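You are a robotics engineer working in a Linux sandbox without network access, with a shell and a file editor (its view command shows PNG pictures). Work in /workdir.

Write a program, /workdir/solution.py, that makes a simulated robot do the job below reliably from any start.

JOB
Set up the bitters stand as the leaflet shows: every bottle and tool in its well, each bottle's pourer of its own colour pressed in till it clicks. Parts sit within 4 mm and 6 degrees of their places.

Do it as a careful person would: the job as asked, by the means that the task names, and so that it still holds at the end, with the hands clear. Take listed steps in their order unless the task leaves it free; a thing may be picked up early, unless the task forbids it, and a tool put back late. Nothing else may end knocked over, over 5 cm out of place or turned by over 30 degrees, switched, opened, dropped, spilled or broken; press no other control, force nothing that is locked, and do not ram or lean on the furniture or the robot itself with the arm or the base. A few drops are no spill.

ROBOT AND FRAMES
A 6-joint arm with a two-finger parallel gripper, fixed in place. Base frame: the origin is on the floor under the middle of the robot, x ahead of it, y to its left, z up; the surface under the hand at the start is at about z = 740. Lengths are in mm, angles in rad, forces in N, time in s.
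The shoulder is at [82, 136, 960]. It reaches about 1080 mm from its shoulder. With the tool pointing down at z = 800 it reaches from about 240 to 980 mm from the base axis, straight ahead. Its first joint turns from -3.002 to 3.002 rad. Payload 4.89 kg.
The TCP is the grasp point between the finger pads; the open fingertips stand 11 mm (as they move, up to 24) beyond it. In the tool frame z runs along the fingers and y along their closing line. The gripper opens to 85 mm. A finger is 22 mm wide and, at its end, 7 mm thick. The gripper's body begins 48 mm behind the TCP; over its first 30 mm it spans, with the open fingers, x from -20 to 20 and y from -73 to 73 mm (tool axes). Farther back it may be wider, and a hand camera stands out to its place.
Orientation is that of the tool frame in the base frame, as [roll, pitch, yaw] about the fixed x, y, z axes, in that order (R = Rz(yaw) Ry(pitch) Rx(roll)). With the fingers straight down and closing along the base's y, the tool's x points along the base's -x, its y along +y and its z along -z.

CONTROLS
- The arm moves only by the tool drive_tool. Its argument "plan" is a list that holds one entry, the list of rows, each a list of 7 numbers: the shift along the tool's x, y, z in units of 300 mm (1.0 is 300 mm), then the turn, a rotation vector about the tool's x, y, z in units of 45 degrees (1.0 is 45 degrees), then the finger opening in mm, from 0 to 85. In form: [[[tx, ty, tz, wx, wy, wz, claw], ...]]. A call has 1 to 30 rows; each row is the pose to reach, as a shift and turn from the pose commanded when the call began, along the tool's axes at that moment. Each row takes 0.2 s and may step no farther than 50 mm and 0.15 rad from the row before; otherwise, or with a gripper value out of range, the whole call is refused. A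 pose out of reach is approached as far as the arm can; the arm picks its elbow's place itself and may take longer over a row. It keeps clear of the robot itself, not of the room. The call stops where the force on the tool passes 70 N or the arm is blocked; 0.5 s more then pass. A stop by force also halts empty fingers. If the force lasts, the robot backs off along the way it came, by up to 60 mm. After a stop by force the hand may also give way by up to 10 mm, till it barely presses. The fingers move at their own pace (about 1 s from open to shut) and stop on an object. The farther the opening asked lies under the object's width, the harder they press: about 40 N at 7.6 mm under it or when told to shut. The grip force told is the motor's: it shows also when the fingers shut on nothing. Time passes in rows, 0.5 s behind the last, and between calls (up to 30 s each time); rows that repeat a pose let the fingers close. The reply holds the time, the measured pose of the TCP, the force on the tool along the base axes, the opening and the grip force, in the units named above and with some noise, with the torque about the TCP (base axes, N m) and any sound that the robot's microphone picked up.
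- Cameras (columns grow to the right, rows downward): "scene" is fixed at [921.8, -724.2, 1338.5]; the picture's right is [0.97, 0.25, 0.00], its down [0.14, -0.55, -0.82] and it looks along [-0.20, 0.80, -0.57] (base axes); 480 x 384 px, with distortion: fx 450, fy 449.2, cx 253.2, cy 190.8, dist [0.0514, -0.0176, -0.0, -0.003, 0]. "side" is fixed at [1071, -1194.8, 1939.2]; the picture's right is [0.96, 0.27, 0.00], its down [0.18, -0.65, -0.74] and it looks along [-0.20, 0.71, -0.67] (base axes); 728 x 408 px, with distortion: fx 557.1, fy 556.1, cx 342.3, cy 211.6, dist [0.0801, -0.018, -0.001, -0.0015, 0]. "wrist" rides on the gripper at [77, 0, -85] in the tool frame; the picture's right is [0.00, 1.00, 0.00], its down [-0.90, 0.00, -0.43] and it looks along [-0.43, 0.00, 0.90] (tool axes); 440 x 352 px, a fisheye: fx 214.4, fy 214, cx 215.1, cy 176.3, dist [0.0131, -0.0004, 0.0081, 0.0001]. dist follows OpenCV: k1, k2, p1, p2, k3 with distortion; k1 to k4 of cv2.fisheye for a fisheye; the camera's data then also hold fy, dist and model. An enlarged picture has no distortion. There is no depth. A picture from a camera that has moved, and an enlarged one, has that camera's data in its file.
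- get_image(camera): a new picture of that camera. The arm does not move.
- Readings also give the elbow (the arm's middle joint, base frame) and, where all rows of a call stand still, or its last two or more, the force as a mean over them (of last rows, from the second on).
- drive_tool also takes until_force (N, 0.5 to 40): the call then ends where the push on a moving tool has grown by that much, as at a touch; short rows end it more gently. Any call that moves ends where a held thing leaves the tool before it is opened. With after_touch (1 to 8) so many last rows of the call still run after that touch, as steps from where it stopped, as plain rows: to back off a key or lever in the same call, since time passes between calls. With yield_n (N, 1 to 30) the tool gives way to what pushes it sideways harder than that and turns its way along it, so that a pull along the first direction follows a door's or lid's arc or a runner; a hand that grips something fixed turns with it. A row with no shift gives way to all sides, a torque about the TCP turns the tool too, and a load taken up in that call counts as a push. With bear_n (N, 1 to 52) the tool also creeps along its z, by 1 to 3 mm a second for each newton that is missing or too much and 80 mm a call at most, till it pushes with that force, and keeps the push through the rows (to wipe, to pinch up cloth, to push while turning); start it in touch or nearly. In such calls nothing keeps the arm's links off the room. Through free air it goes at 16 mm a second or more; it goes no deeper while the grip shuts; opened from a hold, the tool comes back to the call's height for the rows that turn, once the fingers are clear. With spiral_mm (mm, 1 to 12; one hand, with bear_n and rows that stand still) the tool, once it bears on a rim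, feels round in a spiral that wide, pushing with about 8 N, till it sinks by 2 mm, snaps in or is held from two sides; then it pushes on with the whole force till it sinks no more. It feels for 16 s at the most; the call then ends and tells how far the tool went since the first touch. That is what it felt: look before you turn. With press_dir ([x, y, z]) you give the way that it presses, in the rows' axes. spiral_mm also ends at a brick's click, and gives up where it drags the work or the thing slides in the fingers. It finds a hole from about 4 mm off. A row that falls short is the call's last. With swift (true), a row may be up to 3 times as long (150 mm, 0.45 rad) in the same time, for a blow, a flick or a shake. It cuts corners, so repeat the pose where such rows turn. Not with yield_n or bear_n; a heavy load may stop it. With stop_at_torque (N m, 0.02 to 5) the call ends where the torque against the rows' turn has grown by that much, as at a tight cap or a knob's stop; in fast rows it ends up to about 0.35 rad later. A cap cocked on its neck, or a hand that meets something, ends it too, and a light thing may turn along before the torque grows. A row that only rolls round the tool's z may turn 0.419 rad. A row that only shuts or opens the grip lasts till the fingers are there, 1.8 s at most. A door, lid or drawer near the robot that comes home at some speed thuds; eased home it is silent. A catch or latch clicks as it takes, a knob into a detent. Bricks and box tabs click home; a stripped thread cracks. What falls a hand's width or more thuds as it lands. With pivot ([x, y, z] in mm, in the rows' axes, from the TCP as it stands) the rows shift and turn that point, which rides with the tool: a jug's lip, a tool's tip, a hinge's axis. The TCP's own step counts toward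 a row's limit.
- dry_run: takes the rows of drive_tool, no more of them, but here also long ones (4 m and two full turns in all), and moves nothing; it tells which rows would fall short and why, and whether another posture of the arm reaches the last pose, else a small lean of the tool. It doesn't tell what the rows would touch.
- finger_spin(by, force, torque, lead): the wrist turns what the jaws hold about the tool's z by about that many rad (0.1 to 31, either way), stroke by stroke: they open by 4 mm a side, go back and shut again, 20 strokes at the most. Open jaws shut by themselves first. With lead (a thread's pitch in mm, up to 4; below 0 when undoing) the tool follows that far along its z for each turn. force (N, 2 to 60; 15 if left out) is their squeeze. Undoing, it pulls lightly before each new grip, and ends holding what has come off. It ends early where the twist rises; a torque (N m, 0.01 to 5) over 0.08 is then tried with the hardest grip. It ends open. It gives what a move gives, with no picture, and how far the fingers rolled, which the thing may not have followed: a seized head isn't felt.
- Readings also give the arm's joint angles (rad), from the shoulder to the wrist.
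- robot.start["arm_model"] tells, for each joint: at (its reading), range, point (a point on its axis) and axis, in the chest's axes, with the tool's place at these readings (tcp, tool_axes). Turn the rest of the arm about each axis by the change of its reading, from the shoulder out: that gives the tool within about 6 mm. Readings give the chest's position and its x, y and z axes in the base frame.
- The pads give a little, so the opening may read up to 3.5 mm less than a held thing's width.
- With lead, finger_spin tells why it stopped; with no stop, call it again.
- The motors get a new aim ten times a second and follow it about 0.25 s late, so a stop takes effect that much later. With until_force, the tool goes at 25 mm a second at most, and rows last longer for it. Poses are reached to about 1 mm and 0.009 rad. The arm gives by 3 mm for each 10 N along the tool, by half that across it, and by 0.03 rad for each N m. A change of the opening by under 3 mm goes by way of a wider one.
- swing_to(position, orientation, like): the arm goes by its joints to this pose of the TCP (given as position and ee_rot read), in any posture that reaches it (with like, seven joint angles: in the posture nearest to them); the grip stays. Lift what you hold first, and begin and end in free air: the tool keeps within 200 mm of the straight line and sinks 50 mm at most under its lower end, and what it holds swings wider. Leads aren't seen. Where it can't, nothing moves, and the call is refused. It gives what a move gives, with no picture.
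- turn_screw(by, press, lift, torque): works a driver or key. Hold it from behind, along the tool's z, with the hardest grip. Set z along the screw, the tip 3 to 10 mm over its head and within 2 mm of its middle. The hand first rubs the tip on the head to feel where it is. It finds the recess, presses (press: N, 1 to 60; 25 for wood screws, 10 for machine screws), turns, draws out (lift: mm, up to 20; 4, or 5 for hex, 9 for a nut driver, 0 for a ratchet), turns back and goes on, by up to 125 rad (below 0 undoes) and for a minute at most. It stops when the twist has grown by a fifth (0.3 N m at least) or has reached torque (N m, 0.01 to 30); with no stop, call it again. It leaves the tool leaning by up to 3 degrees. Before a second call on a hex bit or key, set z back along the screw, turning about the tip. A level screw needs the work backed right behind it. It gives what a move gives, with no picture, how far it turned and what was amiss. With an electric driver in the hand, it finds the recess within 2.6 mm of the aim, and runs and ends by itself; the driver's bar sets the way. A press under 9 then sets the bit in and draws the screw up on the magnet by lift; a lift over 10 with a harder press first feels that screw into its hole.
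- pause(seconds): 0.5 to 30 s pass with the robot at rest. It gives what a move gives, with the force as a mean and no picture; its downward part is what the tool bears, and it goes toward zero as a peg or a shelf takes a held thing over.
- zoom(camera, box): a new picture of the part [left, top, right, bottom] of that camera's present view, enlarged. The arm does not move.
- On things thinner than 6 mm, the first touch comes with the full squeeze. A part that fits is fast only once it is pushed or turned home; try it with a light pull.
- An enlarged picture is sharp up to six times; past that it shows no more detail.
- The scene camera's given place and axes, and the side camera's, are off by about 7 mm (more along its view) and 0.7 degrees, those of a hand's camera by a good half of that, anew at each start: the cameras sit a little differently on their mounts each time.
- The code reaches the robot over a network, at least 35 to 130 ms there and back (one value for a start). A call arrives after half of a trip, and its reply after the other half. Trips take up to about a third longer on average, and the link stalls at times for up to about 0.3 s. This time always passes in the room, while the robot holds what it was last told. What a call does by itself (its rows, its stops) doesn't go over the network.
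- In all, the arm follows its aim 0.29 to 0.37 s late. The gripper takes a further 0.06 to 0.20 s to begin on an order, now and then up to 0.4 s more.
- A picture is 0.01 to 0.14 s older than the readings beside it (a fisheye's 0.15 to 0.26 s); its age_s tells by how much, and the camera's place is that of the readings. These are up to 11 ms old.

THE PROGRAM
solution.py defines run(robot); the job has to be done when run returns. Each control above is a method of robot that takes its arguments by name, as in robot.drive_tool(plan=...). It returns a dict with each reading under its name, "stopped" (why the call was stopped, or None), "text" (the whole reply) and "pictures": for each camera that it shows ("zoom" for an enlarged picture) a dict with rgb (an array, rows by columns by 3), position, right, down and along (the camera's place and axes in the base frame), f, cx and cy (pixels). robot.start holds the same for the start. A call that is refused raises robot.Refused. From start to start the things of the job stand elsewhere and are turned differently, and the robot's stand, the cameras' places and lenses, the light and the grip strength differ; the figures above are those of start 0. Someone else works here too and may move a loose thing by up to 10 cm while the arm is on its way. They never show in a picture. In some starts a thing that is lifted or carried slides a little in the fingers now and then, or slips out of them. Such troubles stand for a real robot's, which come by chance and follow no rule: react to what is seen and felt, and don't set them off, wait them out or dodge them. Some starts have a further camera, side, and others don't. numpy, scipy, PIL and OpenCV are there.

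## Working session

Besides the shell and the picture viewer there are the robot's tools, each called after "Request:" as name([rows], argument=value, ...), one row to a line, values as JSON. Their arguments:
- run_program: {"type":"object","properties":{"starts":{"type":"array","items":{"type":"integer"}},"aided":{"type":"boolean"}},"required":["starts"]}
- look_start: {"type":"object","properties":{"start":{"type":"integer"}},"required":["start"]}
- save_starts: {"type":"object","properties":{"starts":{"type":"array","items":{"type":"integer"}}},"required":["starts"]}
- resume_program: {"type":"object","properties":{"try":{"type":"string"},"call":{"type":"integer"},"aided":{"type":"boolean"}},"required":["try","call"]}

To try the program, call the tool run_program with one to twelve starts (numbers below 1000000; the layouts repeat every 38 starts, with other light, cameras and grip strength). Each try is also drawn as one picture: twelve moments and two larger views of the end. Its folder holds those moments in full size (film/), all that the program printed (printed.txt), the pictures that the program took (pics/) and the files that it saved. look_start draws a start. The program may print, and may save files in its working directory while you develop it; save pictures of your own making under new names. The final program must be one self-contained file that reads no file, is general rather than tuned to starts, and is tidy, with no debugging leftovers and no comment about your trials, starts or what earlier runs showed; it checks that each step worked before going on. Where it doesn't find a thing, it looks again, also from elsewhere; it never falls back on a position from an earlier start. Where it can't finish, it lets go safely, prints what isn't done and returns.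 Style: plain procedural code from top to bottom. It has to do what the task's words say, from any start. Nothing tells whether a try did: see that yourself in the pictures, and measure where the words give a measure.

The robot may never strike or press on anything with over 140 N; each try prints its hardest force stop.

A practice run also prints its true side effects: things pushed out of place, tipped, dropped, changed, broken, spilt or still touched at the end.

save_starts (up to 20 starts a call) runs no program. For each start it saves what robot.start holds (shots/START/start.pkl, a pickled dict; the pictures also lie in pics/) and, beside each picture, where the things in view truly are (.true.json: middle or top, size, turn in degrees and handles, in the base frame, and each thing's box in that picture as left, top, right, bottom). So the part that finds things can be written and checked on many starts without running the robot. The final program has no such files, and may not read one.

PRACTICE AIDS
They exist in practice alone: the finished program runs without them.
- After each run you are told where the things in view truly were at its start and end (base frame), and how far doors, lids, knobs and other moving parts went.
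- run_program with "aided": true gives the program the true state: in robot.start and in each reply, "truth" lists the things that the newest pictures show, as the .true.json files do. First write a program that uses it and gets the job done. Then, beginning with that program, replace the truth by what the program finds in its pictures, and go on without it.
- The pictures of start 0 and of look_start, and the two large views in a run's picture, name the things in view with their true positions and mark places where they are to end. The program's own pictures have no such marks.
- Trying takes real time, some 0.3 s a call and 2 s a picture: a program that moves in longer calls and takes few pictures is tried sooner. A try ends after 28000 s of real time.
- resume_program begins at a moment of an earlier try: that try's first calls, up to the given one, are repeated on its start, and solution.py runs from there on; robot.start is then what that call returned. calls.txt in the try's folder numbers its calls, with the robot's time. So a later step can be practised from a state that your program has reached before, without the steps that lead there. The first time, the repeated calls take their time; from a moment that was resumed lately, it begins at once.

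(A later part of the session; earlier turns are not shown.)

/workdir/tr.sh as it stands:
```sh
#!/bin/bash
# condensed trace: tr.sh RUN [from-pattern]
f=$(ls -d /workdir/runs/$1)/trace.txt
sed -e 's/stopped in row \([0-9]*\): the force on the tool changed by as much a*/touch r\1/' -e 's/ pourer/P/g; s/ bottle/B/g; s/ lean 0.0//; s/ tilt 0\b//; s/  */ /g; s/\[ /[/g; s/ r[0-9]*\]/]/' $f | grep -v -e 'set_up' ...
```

```bash
cd /workdir && ./tr.sh 023_start1910 | cut -c1-150 | head -330
```

```text
[14 438s] calibrate stand [543.7 -49.4 740. ] yaw 137 err [-0.3 -0.4 0. ] {'wrist': 0.76}
[14 438s] locate_fixed leaflet [837.1 114.5 740. ] yaw -45 err [3.1 4.5 -0.5] 0.74
[14 438s] locate_fixed block [812.8 -141.1 740. ] yaw -45 err [-0.2 -0.1 0.5] 0.63
[14 438s] search_parts 
 0.50 orangeB [608.4 -158.3 780. ] yaw -0 err [5.4 -1.3 32.5]
 0.87 greenB [545.7 -101.8 747.9] yaw 0 err [-0.3 0.2 0.4]
 0.71 purpleB [490.1 -50. 748. ] yaw -0 err [0.1 -0. 0.5]
 0.77 blueB [434.1 3.4 748. ] yaw -0 err [0.1 0.4 0.5]
 0.94 thimble [699.9 -181.7 739.9] yaw -0 err [-0.1 0.3 0.4]
 0.87 muddler [653.9 -222.3 740. ] yaw 0 err [-0.1 -0.3 0.5]
 0.69 mister [709.9 -321.9 740. ] yaw 0 err [0.9 -0.9 0. ]
 0.20 orangeP [619.4 -194.7 740. ] yaw 0 err [16.4 -37.7 -115.5] yaw 137.0
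 0.82 greenP [513.6 21. 779.7] lean 59.5 yaw 27 err [3.1 5.9 10.7] tilt 95 yaw -125.0
 0.99 purpleP [753. -261. 740.] yaw 0 err [-0. -0. 0.5] yaw 93.0
 0.96 blueP [662. -289.7 739.9] yaw -0 err [-0. 0.3 0.4] yaw -137.0
[14 438s] examine > orangeB
[16 466s] measure 1v 0.70 orangeB [603.5 -158.2 748. ] yaw 0 err [0.5 -1.2 0.5]
[19 475s] measure 2v 0.67 orangeB [603.7 -157.8 748. ] yaw -0 err [0.7 -0.8 0.5]
[19 475s] examine > orangeP
[21 490s] measure 1v 0.20 orangeP [632.6 -173.8 780.1] lean 48.9 yaw 45 err [18.7 -39.6 -86.9] yaw 137.0
[25 506s] measure 2v 0.14 orangeP [619. -189.1 777.8] lean 18.2 yaw -151 err [22. -40.6 -79.4] yaw 137.0
[27 517s] measure 3v 0.12 orangeP [629.4 -174.8 740. ] yaw 72 err [26.4 -17.8 -115.5] yaw 137.0
[27 517s] search_elsewhere > orangeP
[27 517s] search_again > ['orangeP']
[36 548s] search_parts 
 0.72 orangeP [618.6 -89. 772.1] lean 50.7 yaw 94 err [24.3 92.4 -95.6] yaw 137.0
[37 548s] measure 1v 0.74 orangeB [604.1 -161. 831.7] lean 153.2 yaw -78 err [-4.9 23.5 -34.1]
[37 548s] examine > orangeB
[40 564s] measure 2v 0.67 orangeB [603. -156.9 747.9] yaw 0 err [0. 0.1 0.4]
[40 564s] confirm_seated orangeB True
[41 564s] measure 1v 0.88 greenB [545.6 -102.4 748. ] yaw -0 err [-0.4 -0.4 0.5]
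[41 564s] confirm_seated greenB True
[42 564s] measure 1v 0.90 purpleB [490.6 -50.8 748. ] yaw 0 err [0.6 -0.8 0.5]
[42 564s] confirm_seated purpleB True
[43 564s] measure 1v 0.85 blueB [434.2 2.5 748. ] yaw 0 err [0.2 -0.5 0.5]
[43 564s] confirm_seated blueB True
[43 564s] fetch > orangeP
[46 579s] check_parts ['orangeP']
[46 579s] search_again > {'orangeP'}
[55 599s] search_parts 
 0.66 orangeP [608.9 -97. 786.7] lean 67.4 yaw 92 err [34.8 71. -89.4] yaw 137.0
[59 614s] check_parts ['orangeP']
[59 614s] search_again > {'orangeP'}
[69 638s] check_parts ['orangeP']
[69 638s] search_parts 
 0.06 orangeP [608.9 -97. 786.7] lean 67.4 yaw 92 err [34.8 71. -89.4] yaw 137.0
[72 648s] check_parts ['orangeP']
[73 648s] measure 1v 0.13 orangeP [638.4 -54.4 793.4] lean 85.5 yaw 6 err [33.3 69.2 -93. ] yaw 137.0
[75 658s] check_parts ['orangeP']
[76 658s] measure 2v 0.05 orangeP [641.8 -51.2 790. ] lean 76.0 yaw 127 err [26.6 75.8 -90.9] yaw 137.0
[79 672s] check_parts ['orangeP']
[80 672s] measure 3v 0.11 orangeP [631. -50.6 774.7] lean 55.5 yaw -167 err [20.1 79.9 -95.3] yaw 137.0
[82 689s] check_parts ['orangeP']
[83 689s] measure 3v 0.13 orangeP [621.5 -58.2 778.8] lean 63.7 yaw 154 err [41.1 79. -95.4] yaw 137.0
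[83 689s] search_elsewhere > orangeP
[83 689s] search_again > ['orangeP']
[92 719s] search_parts 
 0.00 orangeP
[92 719s] fetch > orangeP
[92 719s] search_elsewhere > orangeP
[92 719s] search_again > ['orangeP']
[101 742s] search_parts 
 0.64 orangeP [573.2 -16.9 748. ] yaw -0 err [-29.8 140.1 -107.5] yaw 137.0
[101 742s] fetch > orangeP
[107 767s] measure 1v 0.01 orangeP [558.4 -41.5 780. ] yaw 179 err [-44.6 115.5 -75.5] yaw 137.0
[111 784s] measure 2v 0.01 orangeP [547.9 -42. 780. ] yaw -21 err [-55.1 115. -75.5] yaw 137.0
[114 802s] measure 3v 0.04 orangeP [562.9 -7.4 773.5] lean 48.2 yaw 95 err [-24.9 129.9 -93.2] yaw 137.0
[118 829s] measure 3v 0.02 orangeP [598.8 -17.2 780. ] yaw 150 err [-4.2 139.8 -75.5] yaw 137.0
[118 829s] search_elsewhere > orangeP
[118 829s] search_again > ['orangeP']
[127 869s] search_parts 
 0.04 orangeP
[127 869s] fetch > orangeP
[127 869s] search_elsewhere > orangeP
[127 869s] search_again > ['orangeP']
[136 891s] search_parts 
 0.07 orangeP
[136 891s] fetch > orangeP
[136 891s] search_elsewhere > orangeP
[136 891s] search_again > ['orangeP']
[145 917s] search_parts 
 0.53 orangeP [676.8 -131. 740. ] yaw -0 err [73.8 26. -115.5] yaw 137.0
[145 917s] fetch > greenP
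[149 929s] measure 1v 0.00 greenP [513.5 41.6 748. ] yaw 58 err [3.5 -2.4 -4.5] tilt 95 yaw -125.0
[152 938s] measure 2v 0.35 greenP [523.8 41.9 785. ] lean 46.7 yaw 146 err [-5.6 -16.9 22. ] tilt 95 yaw -125.0
[155 954s] measure 3v 0.74 greenP [535.1 22. 789.7] lean 94.6 yaw -126 err [-0.2 -0.2 1. ] tilt 95 yaw -125.0
[155 954s] make_room > greenP
[155 954s] fetch > greenP
[158 973s] measure 1v 0.16 greenP [518.8 59.1 799.5] lean 115.7 yaw 16 err [6.4 -15. -1.1] tilt 95 yaw -125.0
[162 985s] measure 2v 0.81 greenP [535.3 22. 790.5] lean 94.9 yaw -126 err [-0.2 -0.6 1.6] tilt 95 yaw -125.0
[162 985s] make_room > greenP
[162 985s] fetch > greenP
[165 1001s] measure 1v 0.81 greenP [534.9 22.2 790.6] lean 93.3 yaw -128 err [-1. -0.6 2.7] tilt 95 yaw -125.0
[169 1013s] measure 2v 0.83 greenP [535.4 22. 790.2] lean 95.1 yaw -126 err [-0.2 -0.6 1.2] tilt 95 yaw -125.0
[169 1013s] make_room > greenP
[169 1013s] fetch > greenP
[172 1028s] measure 1v 0.16 greenP [513.5 61.1 791.1] lean 94.1 yaw -163 err [8.9 -15.8 2.7] tilt 95 yaw -125.0
[176 1038s] measure 2v 0.81 greenP [535.4 22.1 790.4] lean 95.4 yaw -125 err [-0.2 -0.5 1.3] tilt 95 yaw -125.0
[176 1038s] make_room > greenP
[176 1038s] fetch > greenP
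[179 1053s] measure 1v 0.81 greenP [535. 22.2 791. ] lean 93.6 yaw -130 err [-1. -0.7 2.9] tilt 95 yaw -125.0
[183 1064s] measure 2v 0.80 greenP [535.5 22. 790.5] lean 95.3 yaw -125 err [-0.1 -0.6 1.4] tilt 95 yaw -125.0
[183 1064s] make_room > greenP
[183 1064s] fetch > greenP
[186 1082s] measure 1v 0.11 greenP [519.2 59.6 802.4] lean 106.1 yaw -162 err [10.4 -16.6 7.2] tilt 95 yaw -125.0
[190 1094s] measure 2v 0.82 greenP [535.7 21.9 790.4] lean 95.5 yaw -125 err [0.1 -0.7 1.2] tilt 95 yaw -125.0
[190 1094s] make_room > greenP
[190 1094s] fetch > greenP
[193 1113s] measure 1v 0.82 greenP [535.1 22.3 790.9] lean 93.4 yaw -131 err [-0.8 -0.6 2.9] tilt 95 yaw -125.0
[197 1124s] measure 2v 0.80 greenP [535.5 21.8 790.9] lean 95.6 yaw -126 err [-0.1 -0.9 1.6] tilt 95 yaw -125.0
[197 1124s] make_room > greenP
[197 1124s] fetch > greenP
[200 1139s] measure 1v 0.17 greenP [521.8 16. 801. ] lean 102.7 yaw 25 err [8.4 4.5 7.6] tilt 95 yaw -125.0
[204 1148s] measure 2v 0.82 greenP [535.6 22.1 790.6] lean 95.3 yaw -126 err [-0. -0.5 1.5] tilt 95 yaw -125.0
[204 1148s] make_room > greenP
[204 1148s] fetch > greenP
[207 1161s] measure 1v 0.79 greenP [535.1 22.2 790.9] lean 93.4 yaw -130 err [-0.9 -0.7 2.9] tilt 95 yaw -125.0
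[211 1170s] measure 2v 0.83 greenP [535.5 22.1 790.4] lean 94.8 yaw -126 err [-0.1 -0.5 1.6] tilt 95 yaw -125.0
[211 1170s] make_room > greenP
[211 1170s] fetch > greenP
[214 1182s] measure 1v 0.13 greenP [517.4 58.7 801.8] lean 104.5 yaw -54 err [11. -17.5 7.4] tilt 95 yaw -125.0
[218 1191s] measure 2v 0.82 greenP [535.3 22.1 790.2] lean 94.2 yaw -127 err [-0.2 -0.4 1.7] tilt 95 yaw -125.0
[218 1191s] make_room > greenP
[218 1191s] fetch > purpleP
[222 1209s] measure 1v 0.95 purpleP [753.3 -261.1 740. ] yaw 93 err [0.3 -0.1 0.5] yaw 93.0
[222 1209s] grip > purpleP cost 1.0 w30 open 48
[228 1224s] grip True w29.9 tcp err [-0.5 0.1 0.3]
[230 1226s] fit_held 1v 0.97 purpleP [753.4 -260.8 751.1] lean 0.4 yaw 93 err [0.3 -0. 0.6] yaw 93.0 change [0.2 0.1 -0.1]
[230 1226s] low_route 27 top 155
[234 1256s] fit_held 1v 0.98 purpleP [490.5 -52. 893.9] lean 0.2 yaw 137 err [-0.6 -0.1 0.4] yaw 137.0 change [-0.3 -0. -0. ]
[241 1265s] ~ touch r8 ['heard: snap'] [490.1 -50.8 894.9] [0.4, -0.3, 0.4] w 29.9
[241 1265s] lower left 0.2 xy [0. -0.2] F [-0.95 1.45 5.37] M [0.03, 0.01, -0.01]
[245 1271s] measure 1v 0.93 purpleP [489.6 -50.9 855.1] yaw 137 err [-0.4 0.1 -0.4] yaw 137.0
[245 1271s] confirm_seated purpleP True
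[245 1271s] fetch > blueP
[250 1282s] measure 1v 0.98 blueP [662.6 -290.1 740. ] yaw -137 err [0.6 -0.1 0.5] yaw -137.0
[250 1282s] grip > blueP cost 1.1 w30 open 48
[256 1297s] grip True w29.7 tcp err [-0. 0. 0.1]
[258 1299s] fit_held 1v 0.96 blueP [662.9 -290.6 751.3] lean 0.3 yaw -137 err [0.8 -0.5 -0.2] yaw -137.0 change [0.2 -0.5 -0.1]
[258 1299s] low_route 35 top 155
[262 1342s] fit_held 1v 0.98 blueP [432.7 3.1 892.6] lean 0.6 yaw 137 err [-1. -0.7 0.1] yaw 137.0 change [0. -0.4 0. ]
[266 1347s] ~ touch r8 ['heard: snap'] [434.4 3. 894.6] [-0.7, -0.1, 0.6] w 29.7
[266 1347s] lower left 0.1 xy [0.3 -0.5] F [-1.65 0.38 5.24] M [0.0, 0.11, -0.04]
[270 1353s] measure 1v 0.94 blueP [434.5 2.7 855.1] yaw 136 err [-0.5 -1.3 -0.4] yaw 136.0
[270 1353s] confirm_seated blueP True
[270 1353s] fetch > muddler
[274 1360s] measure 1v 0.99 muddler [653.3 -223.6 740. ] yaw 0 err [-0.7 -1.6 0.5]
[274 1360s] grip > muddler cost 0.0 w21 open 39
[281 1373s] grip True w20.4 tcp err [0. 0. -0.]
[283 1374s] fit_held 1v 0.99 muddler [653. -223.6 751.9] lean 0.3 yaw -0 err [-1.2 -1.9 -0.6] change [0.1 0. -0.3]
[283 1374s] low_route 23 top 112
[286 1399s] fit_held 1v 0.99 muddler [518.8 36.2 803. ] lean 0.2 yaw 16 err [-1.3 -2. -0.5] change [0. -0.3 -0.5]
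[292 1406s] ~ touch r4 [] [515.2 37.5 907.1] [-0.8, -1.1, -0.3] w 19.2
[292 1406s] lower left 28.1 xy [-2.9 0. ] F [-0.8 -1.1 -0.3] M [0.0, 0.01, 0.01]
[294 1407s] fit_held 1v 0.55 muddler [515.7 35.6 787.9] lean 1.7 yaw 17 err [-0.9 -1.4 -28.6] tilt 1 change [1.5 -1.4 0.2]
[300 1416s] ~ touch r5 [] [519.7 34.4 904.7] [0.2, 0.3, 1.0] w 19.2
[300 1416s] lower left 25.8 xy [1.9 -0.2] F [0.2 0.3 1. ] M [0.05, 0.01, -0.01]
[301 1417s] ~ touch r3 [] [520.4 34.3 904.4] [0.8, 0.0, 2.0] w 19.2
[301 1417s] lower left 25.5 xy [2.8 -0.5] F [0.8 0. 2. ] M [-0.04, -0.04, 0.01]
[304 1421s] measure 1v 0.01 muddler [535. 10. 780.] yaw 0 err [-98. -83. 96.5] tilt 91
[304 1421s] examine > muddler
[307 1433s] measure 2v 0.05 muddler [523.3 26.5 780. ] yaw -0 err [-109.7 -66.5 96.5] tilt 91
[309 1444s] measure 3v 0.04 muddler [524.7 27.9 780. ] yaw -0 err [-108.3 -65.1 96.5] tilt 91
[309 1444s] confirm_seated muddler False
[309 1444s] fetch > muddler
[312 1457s] check_parts ['muddler']
[312 1457s] search_again > {'muddler'}
[321 1478s] check_parts ['muddler']
[321 1478s] search_parts 
 0.72 muddler [619.1 16.2 745.3] lean 87.4 yaw 162 err [-0.2 -9.8 -3.5] tilt 91
[326 1493s] measure 1v 0.89 muddler [623.4 23.9 729.1] lean 80.2 yaw 157 err [-0.4 -2.3 -11.2] tilt 91
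[330 1505s] measure 2v 0.88 muddler [623.5 25.1 752.7] lean 90.8 yaw 173 err [-0. -0.1 -0.3] tilt 91
[334 1531s] measure 3v 0.89 muddler [623.5 25.4 752.8] lean 91.0 yaw 173 err [0. 0.2 -0.3] tilt 91
[334 1531s] grip > muddler cost 3.4 w19 open 37
[340 1555s] grip True w19.0 tcp err [0.4 -0.3 -1. ]
[342 1557s] fit_held 1v 0.92 muddler [623.1 25.5 765.3] lean 91.8 yaw 174 err [-0.3 0.3 -0.9] tilt 91 change [-0.1 -0.4 -0. ]
[342 1557s] low_route 29 top 128
[346 1595s] fit_held 1v 1.00 muddler [717.7 -269.7 763.3] lean 89.5 yaw -99 err [0.9 -0.8 -1.1] tilt 89 change [1.3 -0.7 -0.6]
[348 1597s] ~ touch r6 [] [638.1 -257.3 768.2] [0.3, -0.6, -0.1] w 19.0
[348 1597s] lower left -1.1 xy [0.1 -1.5] F [-0.21 -0.67 1.99] M [0.03, 0.0, -0.05]
[350 1602s] fetch > muddler
[354 1607s] measure 1v 0.88 muddler [712.2 -268.5 755.7] lean 92.3 yaw -92 err [-4.6 1. 0.9] tilt 91
[357 1617s] measure 2v 0.91 muddler [717. -268.8 752.6] lean 90.7 yaw 81 err [0.1 0.6 -0.2] tilt 91
[361 1629s] measure 3v 0.90 muddler [716.9 -269. 752.4] lean 90.5 yaw -97 err [0. 0.5 -0.2] tilt 91
[361 1629s] grip > muddler cost 2.7 w21 open 39 tilt 52
[367 1652s] grip True w20.8 tcp err [-0.2 0.3 -0.7]
[369 1653s] fit_held 1v 0.80 muddler [719.6 -269.1 765.7] lean 90.9 yaw -96 err [1.7 0.2 0.6] tilt 91 change [2. -0.2 1. ]
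[369 1653s] low_route 24 top 121
[372 1683s] fit_held 1v 0.80 muddler [516.3 36.5 800.5] lean 0.2 yaw -119 err [1.1 0.3 -3. ] change [-0.1 -0.1 -1.1]
[377 1690s] ~ touch r10 [] [531.9 45.1 891.5] [0.1, -1.0, -0.2] w 18.7
[377 1690s] lower left 3.1 xy [1. -0.3] F [0.1 -1. -0.2] M [0.0, -0.02, -0.01]
[378 1691s] ~ touch r4 [] [532.3 45.2 890.4] [0.4, -0.3, 2.0] w 18.7
[378 1691s] lower left 2.0 xy [1.2 -0.4] F [-1.08 0.47 8.47] M [0.0, 0.03, 0.03]
[380 1695s] ~ None ['heard: thud, thud, thud, thud'] [532.5 45.6 934.6] [-0.2, -0.1, -0.1] w 32.6
[381 1695s] measure 1v 0.01 muddler [536. 34.8 780. ] yaw -0 err [478. -907.2 834.5] tilt 93
[381 1695s] examine > muddler
[383 1704s] measure 2v 0.02 muddler [490.4 13.4 780. ] yaw -0 err [431.4 -928.6 836.5] tilt 91
[386 1720s] measure 3v 0.02 muddler [490.5 13.2 780. ] yaw -0 err [431.5 -928.8 836.5] tilt 91
[386 1720s] confirm_seated muddler False
[386 1720s] fetch > muddler
[389 1738s] check_parts ['muddler']
[389 1738s] search_again > {'muddler'}
[398 1758s] check_parts ['muddler']
[398 1758s] search_parts 
 0.24 muddler [517.6 36.5 752. ] yaw -118 err [458.6 -905.5 808.5] tilt 91
[401 1771s] check_parts ['muddler']
[402 1771s] measure 1v 0.01 muddler [516.1 28. 748. ] yaw 0 err [457.1 -914. 804.5] tilt 91
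[405 1783s] check_parts ['muddler']
[406 1783s] measure 2v 0.10 muddler [491.5 32. 780. ] yaw 0 err [432.5 -910. 836.5] tilt 91
[409 1800s] check_parts ['muddler']
[410 1800s] measure 3v 0.06 muddler [493.2 30.3 780. ] yaw 0 err [434.2 -911.7 836.5] tilt 91
[412 1817s] check_parts ['muddler']
[413 1817s] measure 3v 0.07 muddler [521.5 4.5 780. ] yaw 0 err [462.5 -937.5 836.5] tilt 91
[413 1817s] search_elsewhere > muddler
[413 1817s] search_again > ['muddler']
[422 1851s] search_parts 
 0.30 muddler [599.7 -105.4 850.1] lean 145.2 yaw -116 err [565.8 -1017.4 781.9] tilt 91
[422 1851s] fetch > muddler
[425 1862s] measure 1v 0.63 muddler [628.1 -111.8 865.2] lean 149.5 yaw -99 err [571.7 -1019.1 794.2] tilt 91
[428 1874s] check_parts ['muddler']
[429 1874s] measure 2v 0.13 muddler [663.3 -74.6 742.1] lean 30.5 yaw -142 err [570.3 -1009.2 789.1] tilt 91
[432 1889s] check_parts ['muddler']
[433 1889s] measure 3v 0.07 muddler [670.3 -116.4 743.5] lean 42.7 yaw 143 err [580.4 -1023.7 781.9] tilt 91
[435 1905s] check_parts ['muddler']
[436 1905s] measure 3v 0.07 muddler [614.2 -100.9 780. ] yaw -0 err [555.2 -1042.9 836.5] tilt 91
[436 1905s] search_elsewhere > muddler
[436 1905s] search_again > ['muddler']
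[445 1938s] search_parts 
 0.15 muddler [575.9 -16. 748. ] yaw -0 err [516.9 -958. 804.5] tilt 91
[445 1938s] fetch > muddler
[448 1947s] check_parts ['muddler']
[449 1947s] measure 1v 0.19 muddler [572.5 -0.2 743.3] lean 37.7 yaw -50 err [537.6 -976.4 785.5] tilt 91
[453 1959s] measure 2v 0.09 muddler [622.2 -64.1 858. ] lean 140.4 yaw -30 err [530.4 -977.2 793.2] tilt 91
[456 1975s] check_parts ['muddler']
[457 1975s] measure 3v 0.11 muddler [642.8 -81.7 827.9] lean 118.0 yaw -39 err [543.4 -978.7 783.7] tilt 91
[459 1992s] check_parts ['muddler']
[460 1992s] measure 3v 0.09 muddler [634.2 -52.6 827.7] lean 125.5 yaw -73 err [530.9 -960.7 775.9] tilt 91
[460 1992s] search_elsewhere > muddler
[460 1992s] search_again > ['muddler']
[469 2025s] search_parts 
 0.18 muddler [578.8 -4.1 734.6] lean 17.8 yaw -119 err [507.5 -963.1 787.8] tilt 91
[469 2025s] fetch > muddler
[473 2037s] measure 1v 0.56 muddler [551.1 -48.1 848.4] lean 149.2 yaw -105 err [509.5 -959.7 777.5] tilt 91
[475 2047s] check_parts ['muddler']
[476 2047s] measure 2v 0.10 muddler [557. 21.9 660.5] lean 22.4 yaw -31 err [510.4 -943.1 711.9] tilt 91
[479 2066s] check_parts ['mister', 'muddler']
[479 2066s] search_again > {'mister'}
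[488 2088s] search_parts 
 0.66 mister [710.2 -321.5 740. ] yaw 0 err [1.2 -0.5 0. ]
[491 2099s] check_parts ['mister', 'muddler']
[492 2099s] measure 3v 0.04 muddler [574.6 -9.8 748. ] yaw 0 err [515.6 -951.8 804.5] tilt 91
[494 2116s] check_parts ['muddler']
[495 2116s] measure 3v 0.03 muddler [567.1 -0.9 780. ] yaw -0 err [508.1 -942.9 836.5] tilt 91
[495 2116s] search_elsewhere > muddler
[495 2116s] search_again > ['muddler']
[504 2148s] search_parts 
 0.16 muddler [454.4 -55.1 780. ] yaw -0 err [395.4 -997.1 836.5] tilt 91
[504 2148s] fetch > muddler
[508 2160s] check_parts ['muddler']
[509 2160s] measure 1v 0.08 muddler [480.2 -84.5 739.7] lean 25.7 yaw 129 err [394.7 -1013.1 789.5] tilt 91
[512 2172s] check_parts ['muddler']
[513 2172s] measure 2v 0.02 muddler [471.8 -31.1 780. ] yaw -0 err [412.8 -973.1 836.5] tilt 91
[516 2192s] check_parts ['muddler']
[517 2192s] measure 3v 0.03 muddler [480.1 -62.8 748. ] yaw -0 err [421.1 -1004.8 804.5] tilt 91
[519 2210s] check_parts ['muddler']
[520 2210s] measure 3v 0.03 muddler [480.4 -60.6 748. ] yaw -0 err [421.4 -1002.6 804.5] tilt 91
[520 2210s] search_elsewhere > muddler
[520 2210s] search_again > ['muddler']
[529 2244s] search_parts 
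 0.08 muddler [663.8 -150.8 740. ] yaw 0 err [604.8 -1092.8 796.5] tilt 91
[529 2244s] fetch > mister
[533 2257s] measure 1v 0.99 mister [708.5 -321.5 740. ] yaw 0 err [-0.5 -0.5 0. ]
[533 2257s] grip > mister cost 0.0 w32 open 50
[538 2269s] grip True w31.2 tcp err [0.6 -0.5 0.6]
[540 2271s] fit_held 1v 1.00 mister [709.2 -322.4 751.8] lean 0.2 yaw -0 err [-0.9 -1.6 -0.2] change [0.1 -0.3 -0.1]
[540 2271s] low_route 22 top 62
[541 2282s] travel short
[542 2282s] fit_held 1v 0.98 mister [751.7 -227.5 751.4] lean 0.1 yaw 3 err [-0.3 -1.5 0.4] change [-0.1 -0.2 -0.1]
[542 2282s] low_route 18 top 62
[545 2301s] fit_held 1v 0.98 mister [575.4 -15.6 802.4] lean 0.3 yaw 16 err [-0.9 -1.7 0.4] change [-0.4 0. -0.1]
[553 2312s] ~ touch r11 [] [573.9 -17. 821.4] [-0.5, -0.8, 1.0] w 31.2
[553 2312s] lower left -0.1 xy [-0.3 -0.4] F [-0.53 -0.25 4.51] M [0.05, 0.03, 0.03]
[556 2316s] measure 1v 0.97 mister [573.8 -17.7 748. ] yaw 0 err [-0.2 -1.7 -0. ]
[556 2316s] confirm_seated mister True
[556 2316s] fetch > thimble
[560 2322s] measure 1v 0.88 thimble [699.5 -182.4 740.1] yaw -0 err [-0.5 -0.4 0.6]
[560 2322s] grip > thimble cost 0.0 w40 open 58
[566 2336s] grip True w39.0 tcp err [-0.3 -0.2 0.2]
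[568 2338s] fit_held 1v 0.99 thimble [700.2 -183. 751.7] lean 0.4 yaw -0 err [-1. -1.1 0.2] change [-0.4 -0.6 -0.5]
[568 2338s] low_route 10 top 62
[570 2347s] fit_held 1v 0.98 thimble [632.1 -69.2 802.8] lean 0.1 yaw 16 err [0.1 -1.2 0.3] change [0.1 1. 0.4]
[574 2353s] ~ touch r11 [] [630.8 -71.2 824.1] [-0.5, -0.4, 0.5] w 39.0
[574 2353s] lower left 0.2 xy [-0.3 -0.2] F [-1.18 -0.38 5.41] M [0.01, -0.01, 0.0]
[577 2357s] measure 1v 0.94 thimble [630.7 -71.1 748. ] yaw -0 err [-0.3 -1.1 0.5]
[577 2357s] confirm_seated thimble True
[577 2357s] review > 
[586 2378s] measure 4v 0.91 orangeB [603. -157.1 747.9] yaw 0 err [0. -0.1 0.4]
[586 2378s] measure 4v 0.94 greenB [545.7 -101.8 748. ] yaw 0 err [-0.3 0.2 0.5]
[586 2378s] measure 4v 0.85 purpleB [489.7 -50.9 747.9] yaw -0 err [-0.3 0.1 0.4]
[586 2378s] measure 4v 0.75 blueB [435.3 3.3 747.9] yaw 0 err [0.3 -0.7 0.4]
[586 2378s] measure 4v 0.97 purpleP [490.1 -51.2 855.3] yaw -0 err [0.1 -0.2 -0.2] yaw 137.0
[586 2378s] measure 4v 0.99 blueP [434.7 3.4 855.3] yaw -0 err [-0.3 -0.6 -0.2] yaw 137.0
[586 2378s] measure 4v 0.20 mister [575.4 -15.1 748. ] yaw -0 err [1.4 0.9 -0. ]
[586 2378s] examine > mister
[588 2385s] measure 1v 0.64 mister [574.2 -16.1 748. ] yaw -0 err [0.2 -0.1 -0. ]
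[591 2397s] measure 2v 0.87 mister [574.3 -16.8 748.2] yaw 0 err [0.3 -0.8 0.2]
[591 2397s] measure 4v 0.96 thimble [630.7 -70.5 748. ] yaw -0 err [-0.3 -0.5 0.5]
[591 2397s] fetch > greenP
[594 2401s] measure 1v 0.76 greenP [535.3 22.6 789.9] lean 94.2 yaw -127 err [-0.4 -0. 1.5] tilt 95 yaw -125.0
[598 2412s] measure 2v 0.80 greenP [535.1 22.6 790.1] lean 93.9 yaw -127 err [-0.6 -0. 1.8] tilt 95 yaw -125.0
[602 2430s] measure 3v 0.79 greenP [535.1 22.7 790. ] lean 93.8 yaw -127 err [-0.7 0. 1.8] tilt 95 yaw -125.0
[602 2430s] grip > greenP cost 1.0 w30 open 48
[608 2453s] grip True w29.9 tcp err [-0.1 0.2 -0.2]
[610 2455s] fit_held 1v 0.95 greenP [534. 23.1 808.1] lean 94.1 yaw -127 err [-1.5 0.7 -0.2] tilt 95 yaw -126.0 change [-1.7 0.4 -0.9]
[610 2455s] low_route 29 top 79
[614 2492s] fit_held 1v 0.85 greenP [646.4 -290.4 766.4] lean 90.7 yaw 141 err [0.8 0.3 0. ] tilt 91 yaw 141.0 change [-0. -0.7 0.1]
[616 2494s] ~ touch r5 [] [660.6 -273.5 775.9] [0.5, -0.1, 0.2] w 29.9
[616 2494s] lower left 0.1 xy [1.6 -1.4] F [0.5 -0.1 0.2] M [0.0, -0.01, -0.02]
[618 2498s] fetch > greenP
[622 2503s] measure 1v 0.85 greenP [647. -290.6 754.9] lean 89.9 yaw 140 err [0.5 0.1 0. ] tilt 90 yaw 140.0
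[626 2515s] measure 2v 0.78 greenP [646.7 -291.3 754.8] lean 89.5 yaw 140 err [0.1 -0.6 0. ] tilt 90 yaw 140.0
[630 2528s] measure 3v 0.82 greenP [646.5 -291.5 754.7] lean 89.5 yaw 140 err [0.1 -0.9 0. ] tilt 90 yaw 140.0
[630 2528s] grip > greenP cost 4.4 w30 open 48 tilt 34
[636 2553s] grip True w29.3 tcp err [-0.3 0.1 -0.1]
[638 2555s] fit_held 1v 0.94 greenP [646. -292.1 767.3] lean 89.8 yaw 140 err [-0.5 -1.4 0.5] tilt 90 yaw 140.0 change [-0.3 -0.9 0.4]
[638 2555s] low_route 23 top 155
[639 2566s] travel short
[640 2566s] fit_held 1v 0.97 greenP [676.1 -223.6 759.6] lean 80.5 yaw 138 err [-0.7 -0.5 0.1] tilt 81 yaw 138.0 change [0.2 0.3 0.5]
[640 2566s] low_route 19 top 155
[641 2584s] ~ touch r18 [] [607.4 -75.7 878.4] [0.6, 0.4, 0.9] w 29.3
```

```bash
cd /workdir && ./tr.sh 023_start1910 641 | cut -c1-170 | head -40; cat runs/021_start1910/pics/203_zoom.json; echo; cat runs/021_start1910/pics/207_wrist.json; echo; ls runs/021_start1910/pics/*.png | head -24 | xargs -n1 basename | tr '\n' ' '; cat src/b_camera.py
```

```text
[641 2584s] ~ touch r18 [] [607.4 -75.7 878.4] [0.6, 0.4, 0.9] w 29.3
[641 2584s] travel short
[642 2584s] fit_held 1v 0.95 greenP [595.1 -76.7 846. ] lean 31.4 yaw 140 err [-0.3 -1.7 0.6] tilt 32 yaw 141.0 change [0.1 -0.4 0.2]
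[642 2584s] low_route 8 top 155
[644 2590s] fit_held 1v 0.96 greenP [546.1 -101.9 893.5] lean 0.5 yaw 136 err [-0.1 -1.2 0. ] yaw 137.0 change [-0.4 0.2 -0.1]
[649 2597s] ~ touch r8 ['heard: snap'] [543.8 -115.6 887.3] [-0.2, 1.0, -2.6] w 29.3
[649 2597s] lower left -0.4 xy [-0. -0.4] F [0.36 0.09 5.6 ] M [-0.1, -0.01, -0.01]
[653 2605s] measure 1v 0.97 greenP [546.4 -103.3 855.1] yaw 137 err [0.4 -0.3 -0.4] yaw 137.0
[653 2605s] confirm_seated greenP True
[653 2605s] review > 
[662 2627s] measure 4v 0.88 orangeB [603.4 -157.4 747.9] yaw -0 err [0.4 -0.4 0.4]
[662 2627s] measure 4v 0.92 greenB [546.3 -102.5 747.9] yaw 0 err [0.3 0.5 0.4]
[662 2627s] measure 4v 0.80 purpleB [489.6 -51.1 747.9] yaw -0 err [-0.4 -0.1 0.4]
[662 2627s] measure 4v 0.73 blueB [435.1 3.2 747.9] yaw 0 err [0.1 -0.8 0.4]
[662 2627s] measure 4v 0.99 greenP [546.1 -102.7 855.2] yaw 0 err [0.1 0.3 -0.3] yaw 137.0
[662 2627s] measure 4v 0.98 purpleP [490. -51.3 855.2] yaw -0 err [0. -0.3 -0.3] yaw 137.0
[662 2627s] measure 4v 0.99 blueP [434.8 3.3 855.2] yaw -0 err [-0.2 -0.7 -0.3] yaw 137.0
[662 2627s] measure 4v 0.30 mister [574.4 -16.6 748. ] yaw -0 err [0.4 -0.6 0. ]
[662 2627s] examine > mister
[664 2634s] measure 1v 0.65 mister [573.8 -15.9 748. ] yaw 0 err [-0.2 0.1 0. ]
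[667 2645s] measure 2v 0.86 mister [573.9 -16.3 748.2] yaw -0 err [-0.1 -0.3 0.2]
[667 2645s] measure 4v 0.94 thimble [630.8 -70.5 748. ] yaw -0 err [-0.2 -0.5 0.5]
[667 2645s] review > 
[677 2669s] measure 4v 0.88 orangeB [603.3 -157.3 747.9] yaw 0 err [0.3 -0.3 0.4]
[677 2669s] measure 4v 0.93 greenB [546.2 -102.3 747.9] yaw -0 err [0.2 0.7 0.4]
[677 2669s] measure 4v 0.79 purpleB [489.7 -51. 747.9] yaw -0 err [-0.3 -0. 0.4]
[677 2669s] measure 4v 0.74 blueB [435.3 3.2 747.9] yaw 0 err [0.3 -0.8 0.4]
[677 2669s] measure 4v 0.96 greenP [546. -102.6 855.2] yaw -0 err [-0. 0.4 -0.3] yaw 137.0
[677 2669s] measure 4v 0.99 purpleP [490.1 -51.2 855.2] yaw 0 err [0.1 -0.2 -0.3] yaw 137.0
[677 2669s] measure 4v 1.00 blueP [434.8 3.4 855.2] yaw -0 err [-0.2 -0.6 -0.3] yaw 137.0
[677 2669s] measure 4v 0.31 mister [574.5 -16.5 748. ] yaw -0 err [0.5 -0.5 -0. ]
[677 2669s] examine > mister
[679 2677s] measure 1v 0.73 mister [574.1 -15.9 748. ] yaw -0 err [0.1 0.1 0. ]
[679 2677s] measure 4v 0.95 thimble [630.8 -70.4 748. ] yaw -0 err [-0.2 -0.4 0.5]
[679 2677s] END
{"position": [668.3, -88.9, 893.4], "right": [-0.9725, 0.233, 0.0011], "down": [0.2108, 0.8778, 0.4302], "along": [0.0993, 0.4186, -0.9028], "f": 612.0, "cx": 215.0, "cy": 18.0, "age_s": 0.233}
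{"position": [536.2, -155.1, 1035.7], "right": [-0.9747, 0.2234, 0.0099], "down": [0.2165, 0.9316, 0.2918], "along": [0.056, 0.2866, -0.9564], "f": 214.4, "cx": 215.1, "cy": 176.3, "fy": 214.0, "dist": [0.0131, -0.0004, 0.0081, 0.0001], "model": "fisheye", "age_s": 0.222}
000_scene.png 000_side.png 000_wrist.png 005_wrist.png 006_zoom.png 007_scene.png 008_zoom.png 010_wrist.png 011_zoom.png 014_wrist.png 015_zoom.png 019_wrist.png 020_zoom.png 021_scene.png 022_zoom.png 026_wrist.png 027_scene.png 028_zoom.png 038_zoom.png 042_zoom.png 044_wrist.png 056_zoom.png 060_wrist.png 061_scene.png 

# ---------------------------------------------------------------- cameras

def camera_pose(picture):
    """The pose that the robot gives for a picture's camera: x right, y down, z along its view."""
    u, _, v = np.linalg.svd(np.array([picture["right"], picture["down"], picture["along"]]).T)
    return pose(picture["position"], u @ v)


def project(view, points):
    """The pixels of points in a view; points behind the camera land far outside of it."""
    T = view["pose"]
    p = (np.asarray(points, float) - T[:3, 3]) @ T[:3, :3]
    a = p[..., :2] / np.maximum(p[..., 2:], 1e-3)
    r = np.linalg.norm(a, axis=-1, keepdims=True) + 1e-9
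    if view.get("model") == "fisheye":
        t, k = np.arctan(r), view["dist"]
        a = a / r * t * (1 + k[0] * t ** 2 + k[1] * t ** 4 + k[2] * t ** 6 + k[3] * t ** 8)
    elif view.get("model"):
        k, s = view["dist"], np.minimum(r, 1.2) ** 2
        x, y = np.clip(a[..., :1], -2, 2), np.clip(a[..., 1:], -2, 2)
        a = a * (1 + k[0] * s + k[1] * s * s) + np.concatenate(
            [2 * k[2] * x * y + k[3] * (s + 2 * x * x), k[2] * (s + 2 * y * y) + 2 * k[3] * x * y], -1)
    pixels = a * [view["f"], view.get("fy", view["f"])] + [view["cx"], view["cy"]]
    return np.where(p[..., 2:] > 1, np.clip(pixels, -1e4, 1e4), -1e4)


def in_frame(view, pixels, border=2):
    rows, columns = view["rgb"].shape[:2]
    return ((pixels >= border) & (pixels <= [columns - 1 - border, rows - 1 - border])).all(-1)


def sample(image, pixels):
    """The image's values at an array of pixels."""
    flat = pixels.reshape(-1, 2).astype(np.float32)
    padded = np.vstack([flat, np.zeros((256 - len(flat) % 256, 2), np.float32)]).reshape(-1, 256, 2)
    values = cv2.remap(image, padded, None, cv2.INTER_LINEAR)
    return values.reshape(-1, *image.shape[2:])[:len(flat)].reshape(pixels.shape[:-1] + image.shape[2:])
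```

```bash
cd /workdir && for d in runs/01[3-9]_* runs/02[0-2]_*; do [ -f $d/trace.txt ] && python3 - $d <<'E'
import sys,re
d=sys.argv[1]; L=open(d+'/trace.txt').read().split('\n')
for i,l in enumerate(L):
    m=re.search(r'fit_held \dv ([\d.]+) ([a-z ]+?) \[(.*?)\] lean ([\d.]+).*?err \[(.*?)\].*change \[(.*?)\]',l)
    if m:
        ch=[float(x) for x in m[6].split()]; er=[float(x) for x in m[5].split()]
        if max(map(abs,ch))>4 or max(map(abs,er))>4 or float(m[1])<0.6: print(d[5:],l.split(']')[0].split()[0],m[2],'q',m[1],'z',m[3].split()[-1],'lean',m[4],'err',er,'chg',ch)
    if 'left the tool' in l: print(d[5:],l.split(']')[0].split()[0],'LEFT',l.split('[]')[-1][:40], [x for x in L[:i] if 'grip >' in x][-1].split('>')[1][:40])
E
done
```

```text
013_start10 [271 muddler q 0.72 z 802.4 lean 2.0 err [-0.7, 1.3, -6.2] chg [-2.0, 1.8, 1.1]
013_start13 [30 orange bottle q 0.89 z 787.9 lean 0.6 err [0.7, 0.9, 1.4] chg [0.3, -0.4, -4.8]
013_start2 [277 blue pourer q 0.53 z 861.1 lean 3.9 err [1.4, -0.3, -2.5] chg [-1.1, 0.4, -0.6]
013_start4 [291 blue pourer q 0.92 z 901.9 lean 89.1 err [1.3, -1.2, 0.5] chg [0.8, -1.5, -5.4]
013_start6 [37 orange bottle q 0.91 z 795.2 lean 0.8 err [1.2, 1.1, 1.7] chg [0.1, -0.5, -5.8]
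014_start122 [59 LEFT  [433.4 124.2 924.5] [-0.4, -0.4, 0.4] w  green bottle cost 0.0 w25 open 43 tilt 
014_start242 [226 LEFT  [ 661.8 -252.7  921.9] [-0.4, 0.1, -0.9  muddler cost 0.0 w21 open 39 tilt 0
014_start242 [255 LEFT  [ 659.4 -158.3  930.4] [-0.7, -0.9, 0.0  muddler cost 0.0 w21 open 39 tilt 0
014_start39 [75 LEFT  [622.7 351.  923. ] [0.0, 0.4, -0.5] w   purple bottle cost 0.0 w25 open 43 tilt
014_start39 [315 LEFT  [705.7 -94.8 920.3] [-0.4, 0.1, -1.0] w  mister cost 0.2 w32 open 50 tilt 0
014_start477 [173 LEFT  [654.9 -96.9 934.7] [0.3, -0.1, -0.3] w  purple pourer cost 0.9 w30 open 48 tilt
014_start477 [298 LEFT  [ 753.5 -156.3  923.1] [-0.2, 0.0, 0.2]  mister cost 0.1 w32 open 50 tilt 0
015_start516 [77 orange bottle q 0.68 z 802.2 lean 0.7 err [-8.1, -4.8, -0.3] chg [-1.5, -0.9, -1.3]
015_start516 [86 orange bottle q 0.66 z 786.7 lean 1.5 err [-9.6, -5.5, -0.8] chg [-2.5, -1.6, -0.4]
015_start516 [113 orange bottle q 0.46 z 786.5 lean 0.7 err [-8.8, -4.5, -0.0] chg [-0.6, -0.6, 0.6]
015_start516 [139 orange bottle q 0.58 z 784.7 lean 3.5 err [-11.3, -6.5, -2.0] chg [-7.4, -3.8, -1.9]
015_start516 [369 purple pourer q 0.55 z 856.9 lean 3.2 err [0.3, -3.3, -0.7] chg [-2.9, 0.0, -0.6]
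015_start516 [409 purple pourer q 0.56 z 877.4 lean 4.0 err [2.0, -3.4, -5.1] chg [-1.5, 0.4, -2.1]
015_start556 [205 orange pourer q 0.59 z 864.3 lean 0.6 err [-1.5, 2.8, 6.8] chg [-1.1, 2.3, -31.1]
015_start556 [207 orange pourer q 0.58 z 862.8 lean 12.4 err [6.1, -18.2, -25.5] chg [3.4, -14.1, -32.4]
015_start556 [210 orange pourer q 0.56 z 894.5 lean 1.3 err [6.7, -22.6, -21.0] chg [-0.4, 1.0, 0.2]
015_start556 [931 LEFT [931 2791s r5067]    ~ stopped in row 15  mister cost 0.6 w32 open 50 tilt 0
015_start556 [966 LEFT  [ 866.3 -109.2  914.7] [-1.2, 0.3, -0.2  mister cost 2.7 w32 open 50 tilt 26
016_start1024 [262 blue pourer q 0.56 z 782.1 lean 5.2 err [4.1, -4.6, 14.5] chg [5.8, -9.0, -12.9]
016_start1024 [264 blue pourer q 0.76 z 883.4 lean 4.9 err [-0.1, -0.9, 3.8] chg [-4.7, 8.8, -10.9]
016_start1026 [295 blue pourer q 0.37 z 776. lean 0.4 err [-1.6, -3.2, 35.5] chg [-0.6, -0.2, -0.2]
016_start1067 [128 purple bottle q 0.79 z 755.9 lean 72.4 err [2.3, 2.5, -5.2] chg [-1.4, -1.4, -34.8]
016_start1067 [131 purple bottle q 0.76 z 813.5 lean 26.8 err [1.0, -2.5, -3.7] chg [11.7, -47.9, 11.9]
016_start1067 [256 purple pourer q 0.29 z 773.9 lean 0.1 err [-5.0, 1.9, 33.4] chg [0.2, 1.6, -0.6]
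016_start1067 [259 LEFT  [660.6 115.  810.3] [-0.2, 0.4, -0.1] w  purple pourer cost 1.3 w30 open 48 tilt
016_start829 [181 orange pourer q 0.48 z 817.7 lean 5.0 err [5.0, 4.1, 37.1] chg [0.3, -1.3, 2.6]
016_start868 [279 muddler q 0.63 z 801.8 lean 0.9 err [0.8, -0.0, 21.3] chg [0.4, 0.2, -0.5]
016_start868 [281 muddler q 0.73 z 765.7 lean 13.0 err [3.9, -3.0, -15.6] chg [12.9, -19.7, -35.7]
016_start868 [284 muddler q 0.64 z 798.2 lean 11.2 err [-2.9, 6.8, -21.6] chg [-13.2, 18.4, -3.8]
016_start907 [351 mister q 0.67 z 803.2 lean 1.2 err [-0.3, -1.2, 23.2] chg [-0.2, 1.2, -1.1]
016_start907 [353 mister q 0.76 z 800.1 lean 0.4 err [-0.7, -0.8, 23.1] chg [0.0, 0.1, -0.8]
016_start946 [355 mister q 0.73 z 779.7 lean 0.1 err [0.3, -0.1, 39.7] chg [0.5, 0.6, -2.3]
016_start946 [357 mister q 0.57 z 783.7 lean 12.1 err [-12.4, 40.9, 7.5] chg [-0.8, 1.1, -18.2]
016_start946 [366 mister q 0.45 z 785.4 lean 0.3 err [-16.1, 48.0, 7.4] chg [-0.3, 1.7, -1.9]
016_start985 [299 mister q 0.69 z 823.2 lean 0.9 err [0.7, -1.4, 43.2] chg [-1.0, -0.3, -0.1]
016_start985 [300 LEFT  [678.7 -58.9 875.2] [0.0, 0.2, 0.0] w 0  mister cost 0.0 w32 open 50 tilt 0
017_start1104 [173 green pourer q 0.54 z 789.1 lean 92.9 err [-0.7, 1.6, 3.4] chg [-0.2, 0.2, 2.9]
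017_start1144 [312 muddler q 0.93 z 760.7 lean 0.5 err [1.3, -1.1, 0.2] chg [-0.0, 0.0, -11.6]
017_start1185 [185 LEFT  [781.8 -66.4 806.3] [0.0, -0.1, 0.4] w   purple pourer cost 3.9 w12 open 30 tilt
017_start1185 [222 LEFT  [774.4 -49.2 817.8] [0.2, -0.5, -0.4] w  purple pourer cost 4.6 w12 open 30 tilt
017_start1185 [254 LEFT  [ 897.  -110.5  795.3] [0.1, -0.2, 1.4]  purple pourer cost 3.1 w12 open 30 tilt
017_start1185 [274 LEFT  [ 894.8 -107.9  795.3] [0.4, 0.0, 0.6]   purple pourer cost 3.1 w12 open 30 tilt
017_start1185 [295 LEFT  [ 892.  -104.3  805.9] [-0.4, -0.3, 1.3  purple pourer cost 3.2 w12 open 30 tilt
017_start1185 [327 LEFT  [ 889.3 -102.   806.4] [0.1, 0.0, 0.5]   purple pourer cost 3.2 w12 open 30 tilt
017_start1185 [403 LEFT  [886.7 -98.3 822.3] [0.2, -0.1, 0.1] w   purple pourer cost 3.2 w12 open 30 tilt
017_start1185 [441 LEFT  [ 874.4 -112.3  806.3] [-0.9, -0.1, 1.1  purple pourer cost 4.5 w12 open 30 tilt
017_start1185 [588 LEFT  [ 889.8 -124.3  804.2] [0.3, -0.5, 0.1]  purple pourer cost 4.5 w12 open 30 tilt
017_start1185 [633 purple pourer q 0.55 z 757.6 lean 66.2 err [3.0, -2.1, 3.1] chg [-0.3, 0.9, 1.4]
017_start1185 [636 purple pourer q 0.39 z 894.1 lean 1.1 err [1.1, 2.2, 3.6] chg [-1.3, 0.7, -0.5]
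017_start1185 [645 purple pourer q 0.37 z 878.8 lean 2.1 err [1.1, 3.0, 3.2] chg [-0.5, 1.4, -0.6]
017_start1185 [668 purple pourer q 0.38 z 879. lean 3.0 err [1.9, 3.0, 3.5] chg [-0.3, 2.0, -0.4]
017_start1185 [694 purple pourer q 0.45 z 881.9 lean 13.8 err [0.2, 6.1, 4.5] chg [-3.0, 11.5, 1.9]
017_start122 [315 LEFT  [ 768.7 -157.7  857.8] [-0.1, 0.1, 0.7]  thimble cost 0.2 w40 open 58 tilt 0
017_start242 [263 mister q 0.84 z 755.9 lean 5.1 err [-0.9, 2.0, -3.3] chg [-4.5, -6.6, -44.7]
017_start39 [31 LEFT  [473.8 171.6 903.9] [-0.4, 0.2, -0.5] w  orange bottle cost 0.0 w25 open 43 tilt
017_start477 [280 thimble q 0.98 z 799.7 lean 0.3 err [-0.9, -0.2, 0.2] chg [0.5, 0.3, -4.4]
020_start122 [86 purple bottle q 0.90 z 742.4 lean 0.5 err [-0.6, 0.1, 1.9] chg [-0.1, 0.1, -9.8]
020_start122 [254 muddler q 0.88 z 739.1 lean 2.1 err [0.1, 2.9, -2.4] chg [1.9, -5.6, -16.2]
020_start1254 [136 orange pourer q 0.51 z 770.9 lean 0.8 err [2.7, 9.2, 31.4] chg [-0.2, 0.1, -0.4]
020_start1254 [327 LEFT  [ 895.9 -139.6  833.1] [0.5, 0.5, -1.1]  blue pourer cost 1.0 w30 open 48 tilt 0
020_start1254 [514 thimble q 0.99 z 741.8 lean 0.2 err [0.1, -1.3, 1.3] chg [1.2, -0.5, -10.4]
020_start1391 [79 purple bottle q 0.92 z 742.9 lean 1.7 err [0.5, 0.1, 2.4] chg [-2.4, 1.9, -8.9]
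020_start39 [335 LEFT  [618.7 120.4 877.1] [0.0, -0.2, -0.2] w  thimble cost 0.3 w40 open 58 tilt 0
020_start39 [373 thimble q 0.89 z 797.2 lean 0.7 err [0.7, -0.2, -5.3] chg [0.2, -0.2, -5.0]
020_start477 [274 thimble q 0.95 z 740.3 lean 0.7 err [-0.6, 0.1, -0.2] chg [1.9, -2.3, -12.2]
022_start1910 [86 LEFT  [441.5  33.9 931.5] [-0.3, -1.2, 0.4] w  purple bottle cost 0.7 w25 open 43 tilt
022_start1910 [122 purple bottle q 0.69 z 766.5 lean 83.9 err [11.0, -11.4, -1.8] chg [-18.7, 17.5, -8.7]
022_start1910 [123 LEFT  [407.9  64.8 825.8] [0.2, -0.3, -0.8] w  purple bottle cost 3.5 w46 open 64 tilt
022_start1910 [161 purple bottle q 0.85 z 766.1 lean 90.2 err [2.1, -0.9, -9.1] chg [-0.6, 1.2, -10.1]
022_start1910 [164 purple bottle q 0.84 z 774.6 lean 88.8 err [0.8, -1.4, -8.1] chg [0.4, -0.0, -0.1]
022_start1910 [191 purple bottle q 0.87 z 760.6 lean 82.2 err [-0.2, 0.5, 0.1] chg [-0.3, 0.8, -12.6]
022_start1910 [194 purple bottle q 0.84 z 802.9 lean 7.5 err [1.1, 0.7, -1.1] chg [14.6, 9.0, -1.0]
```

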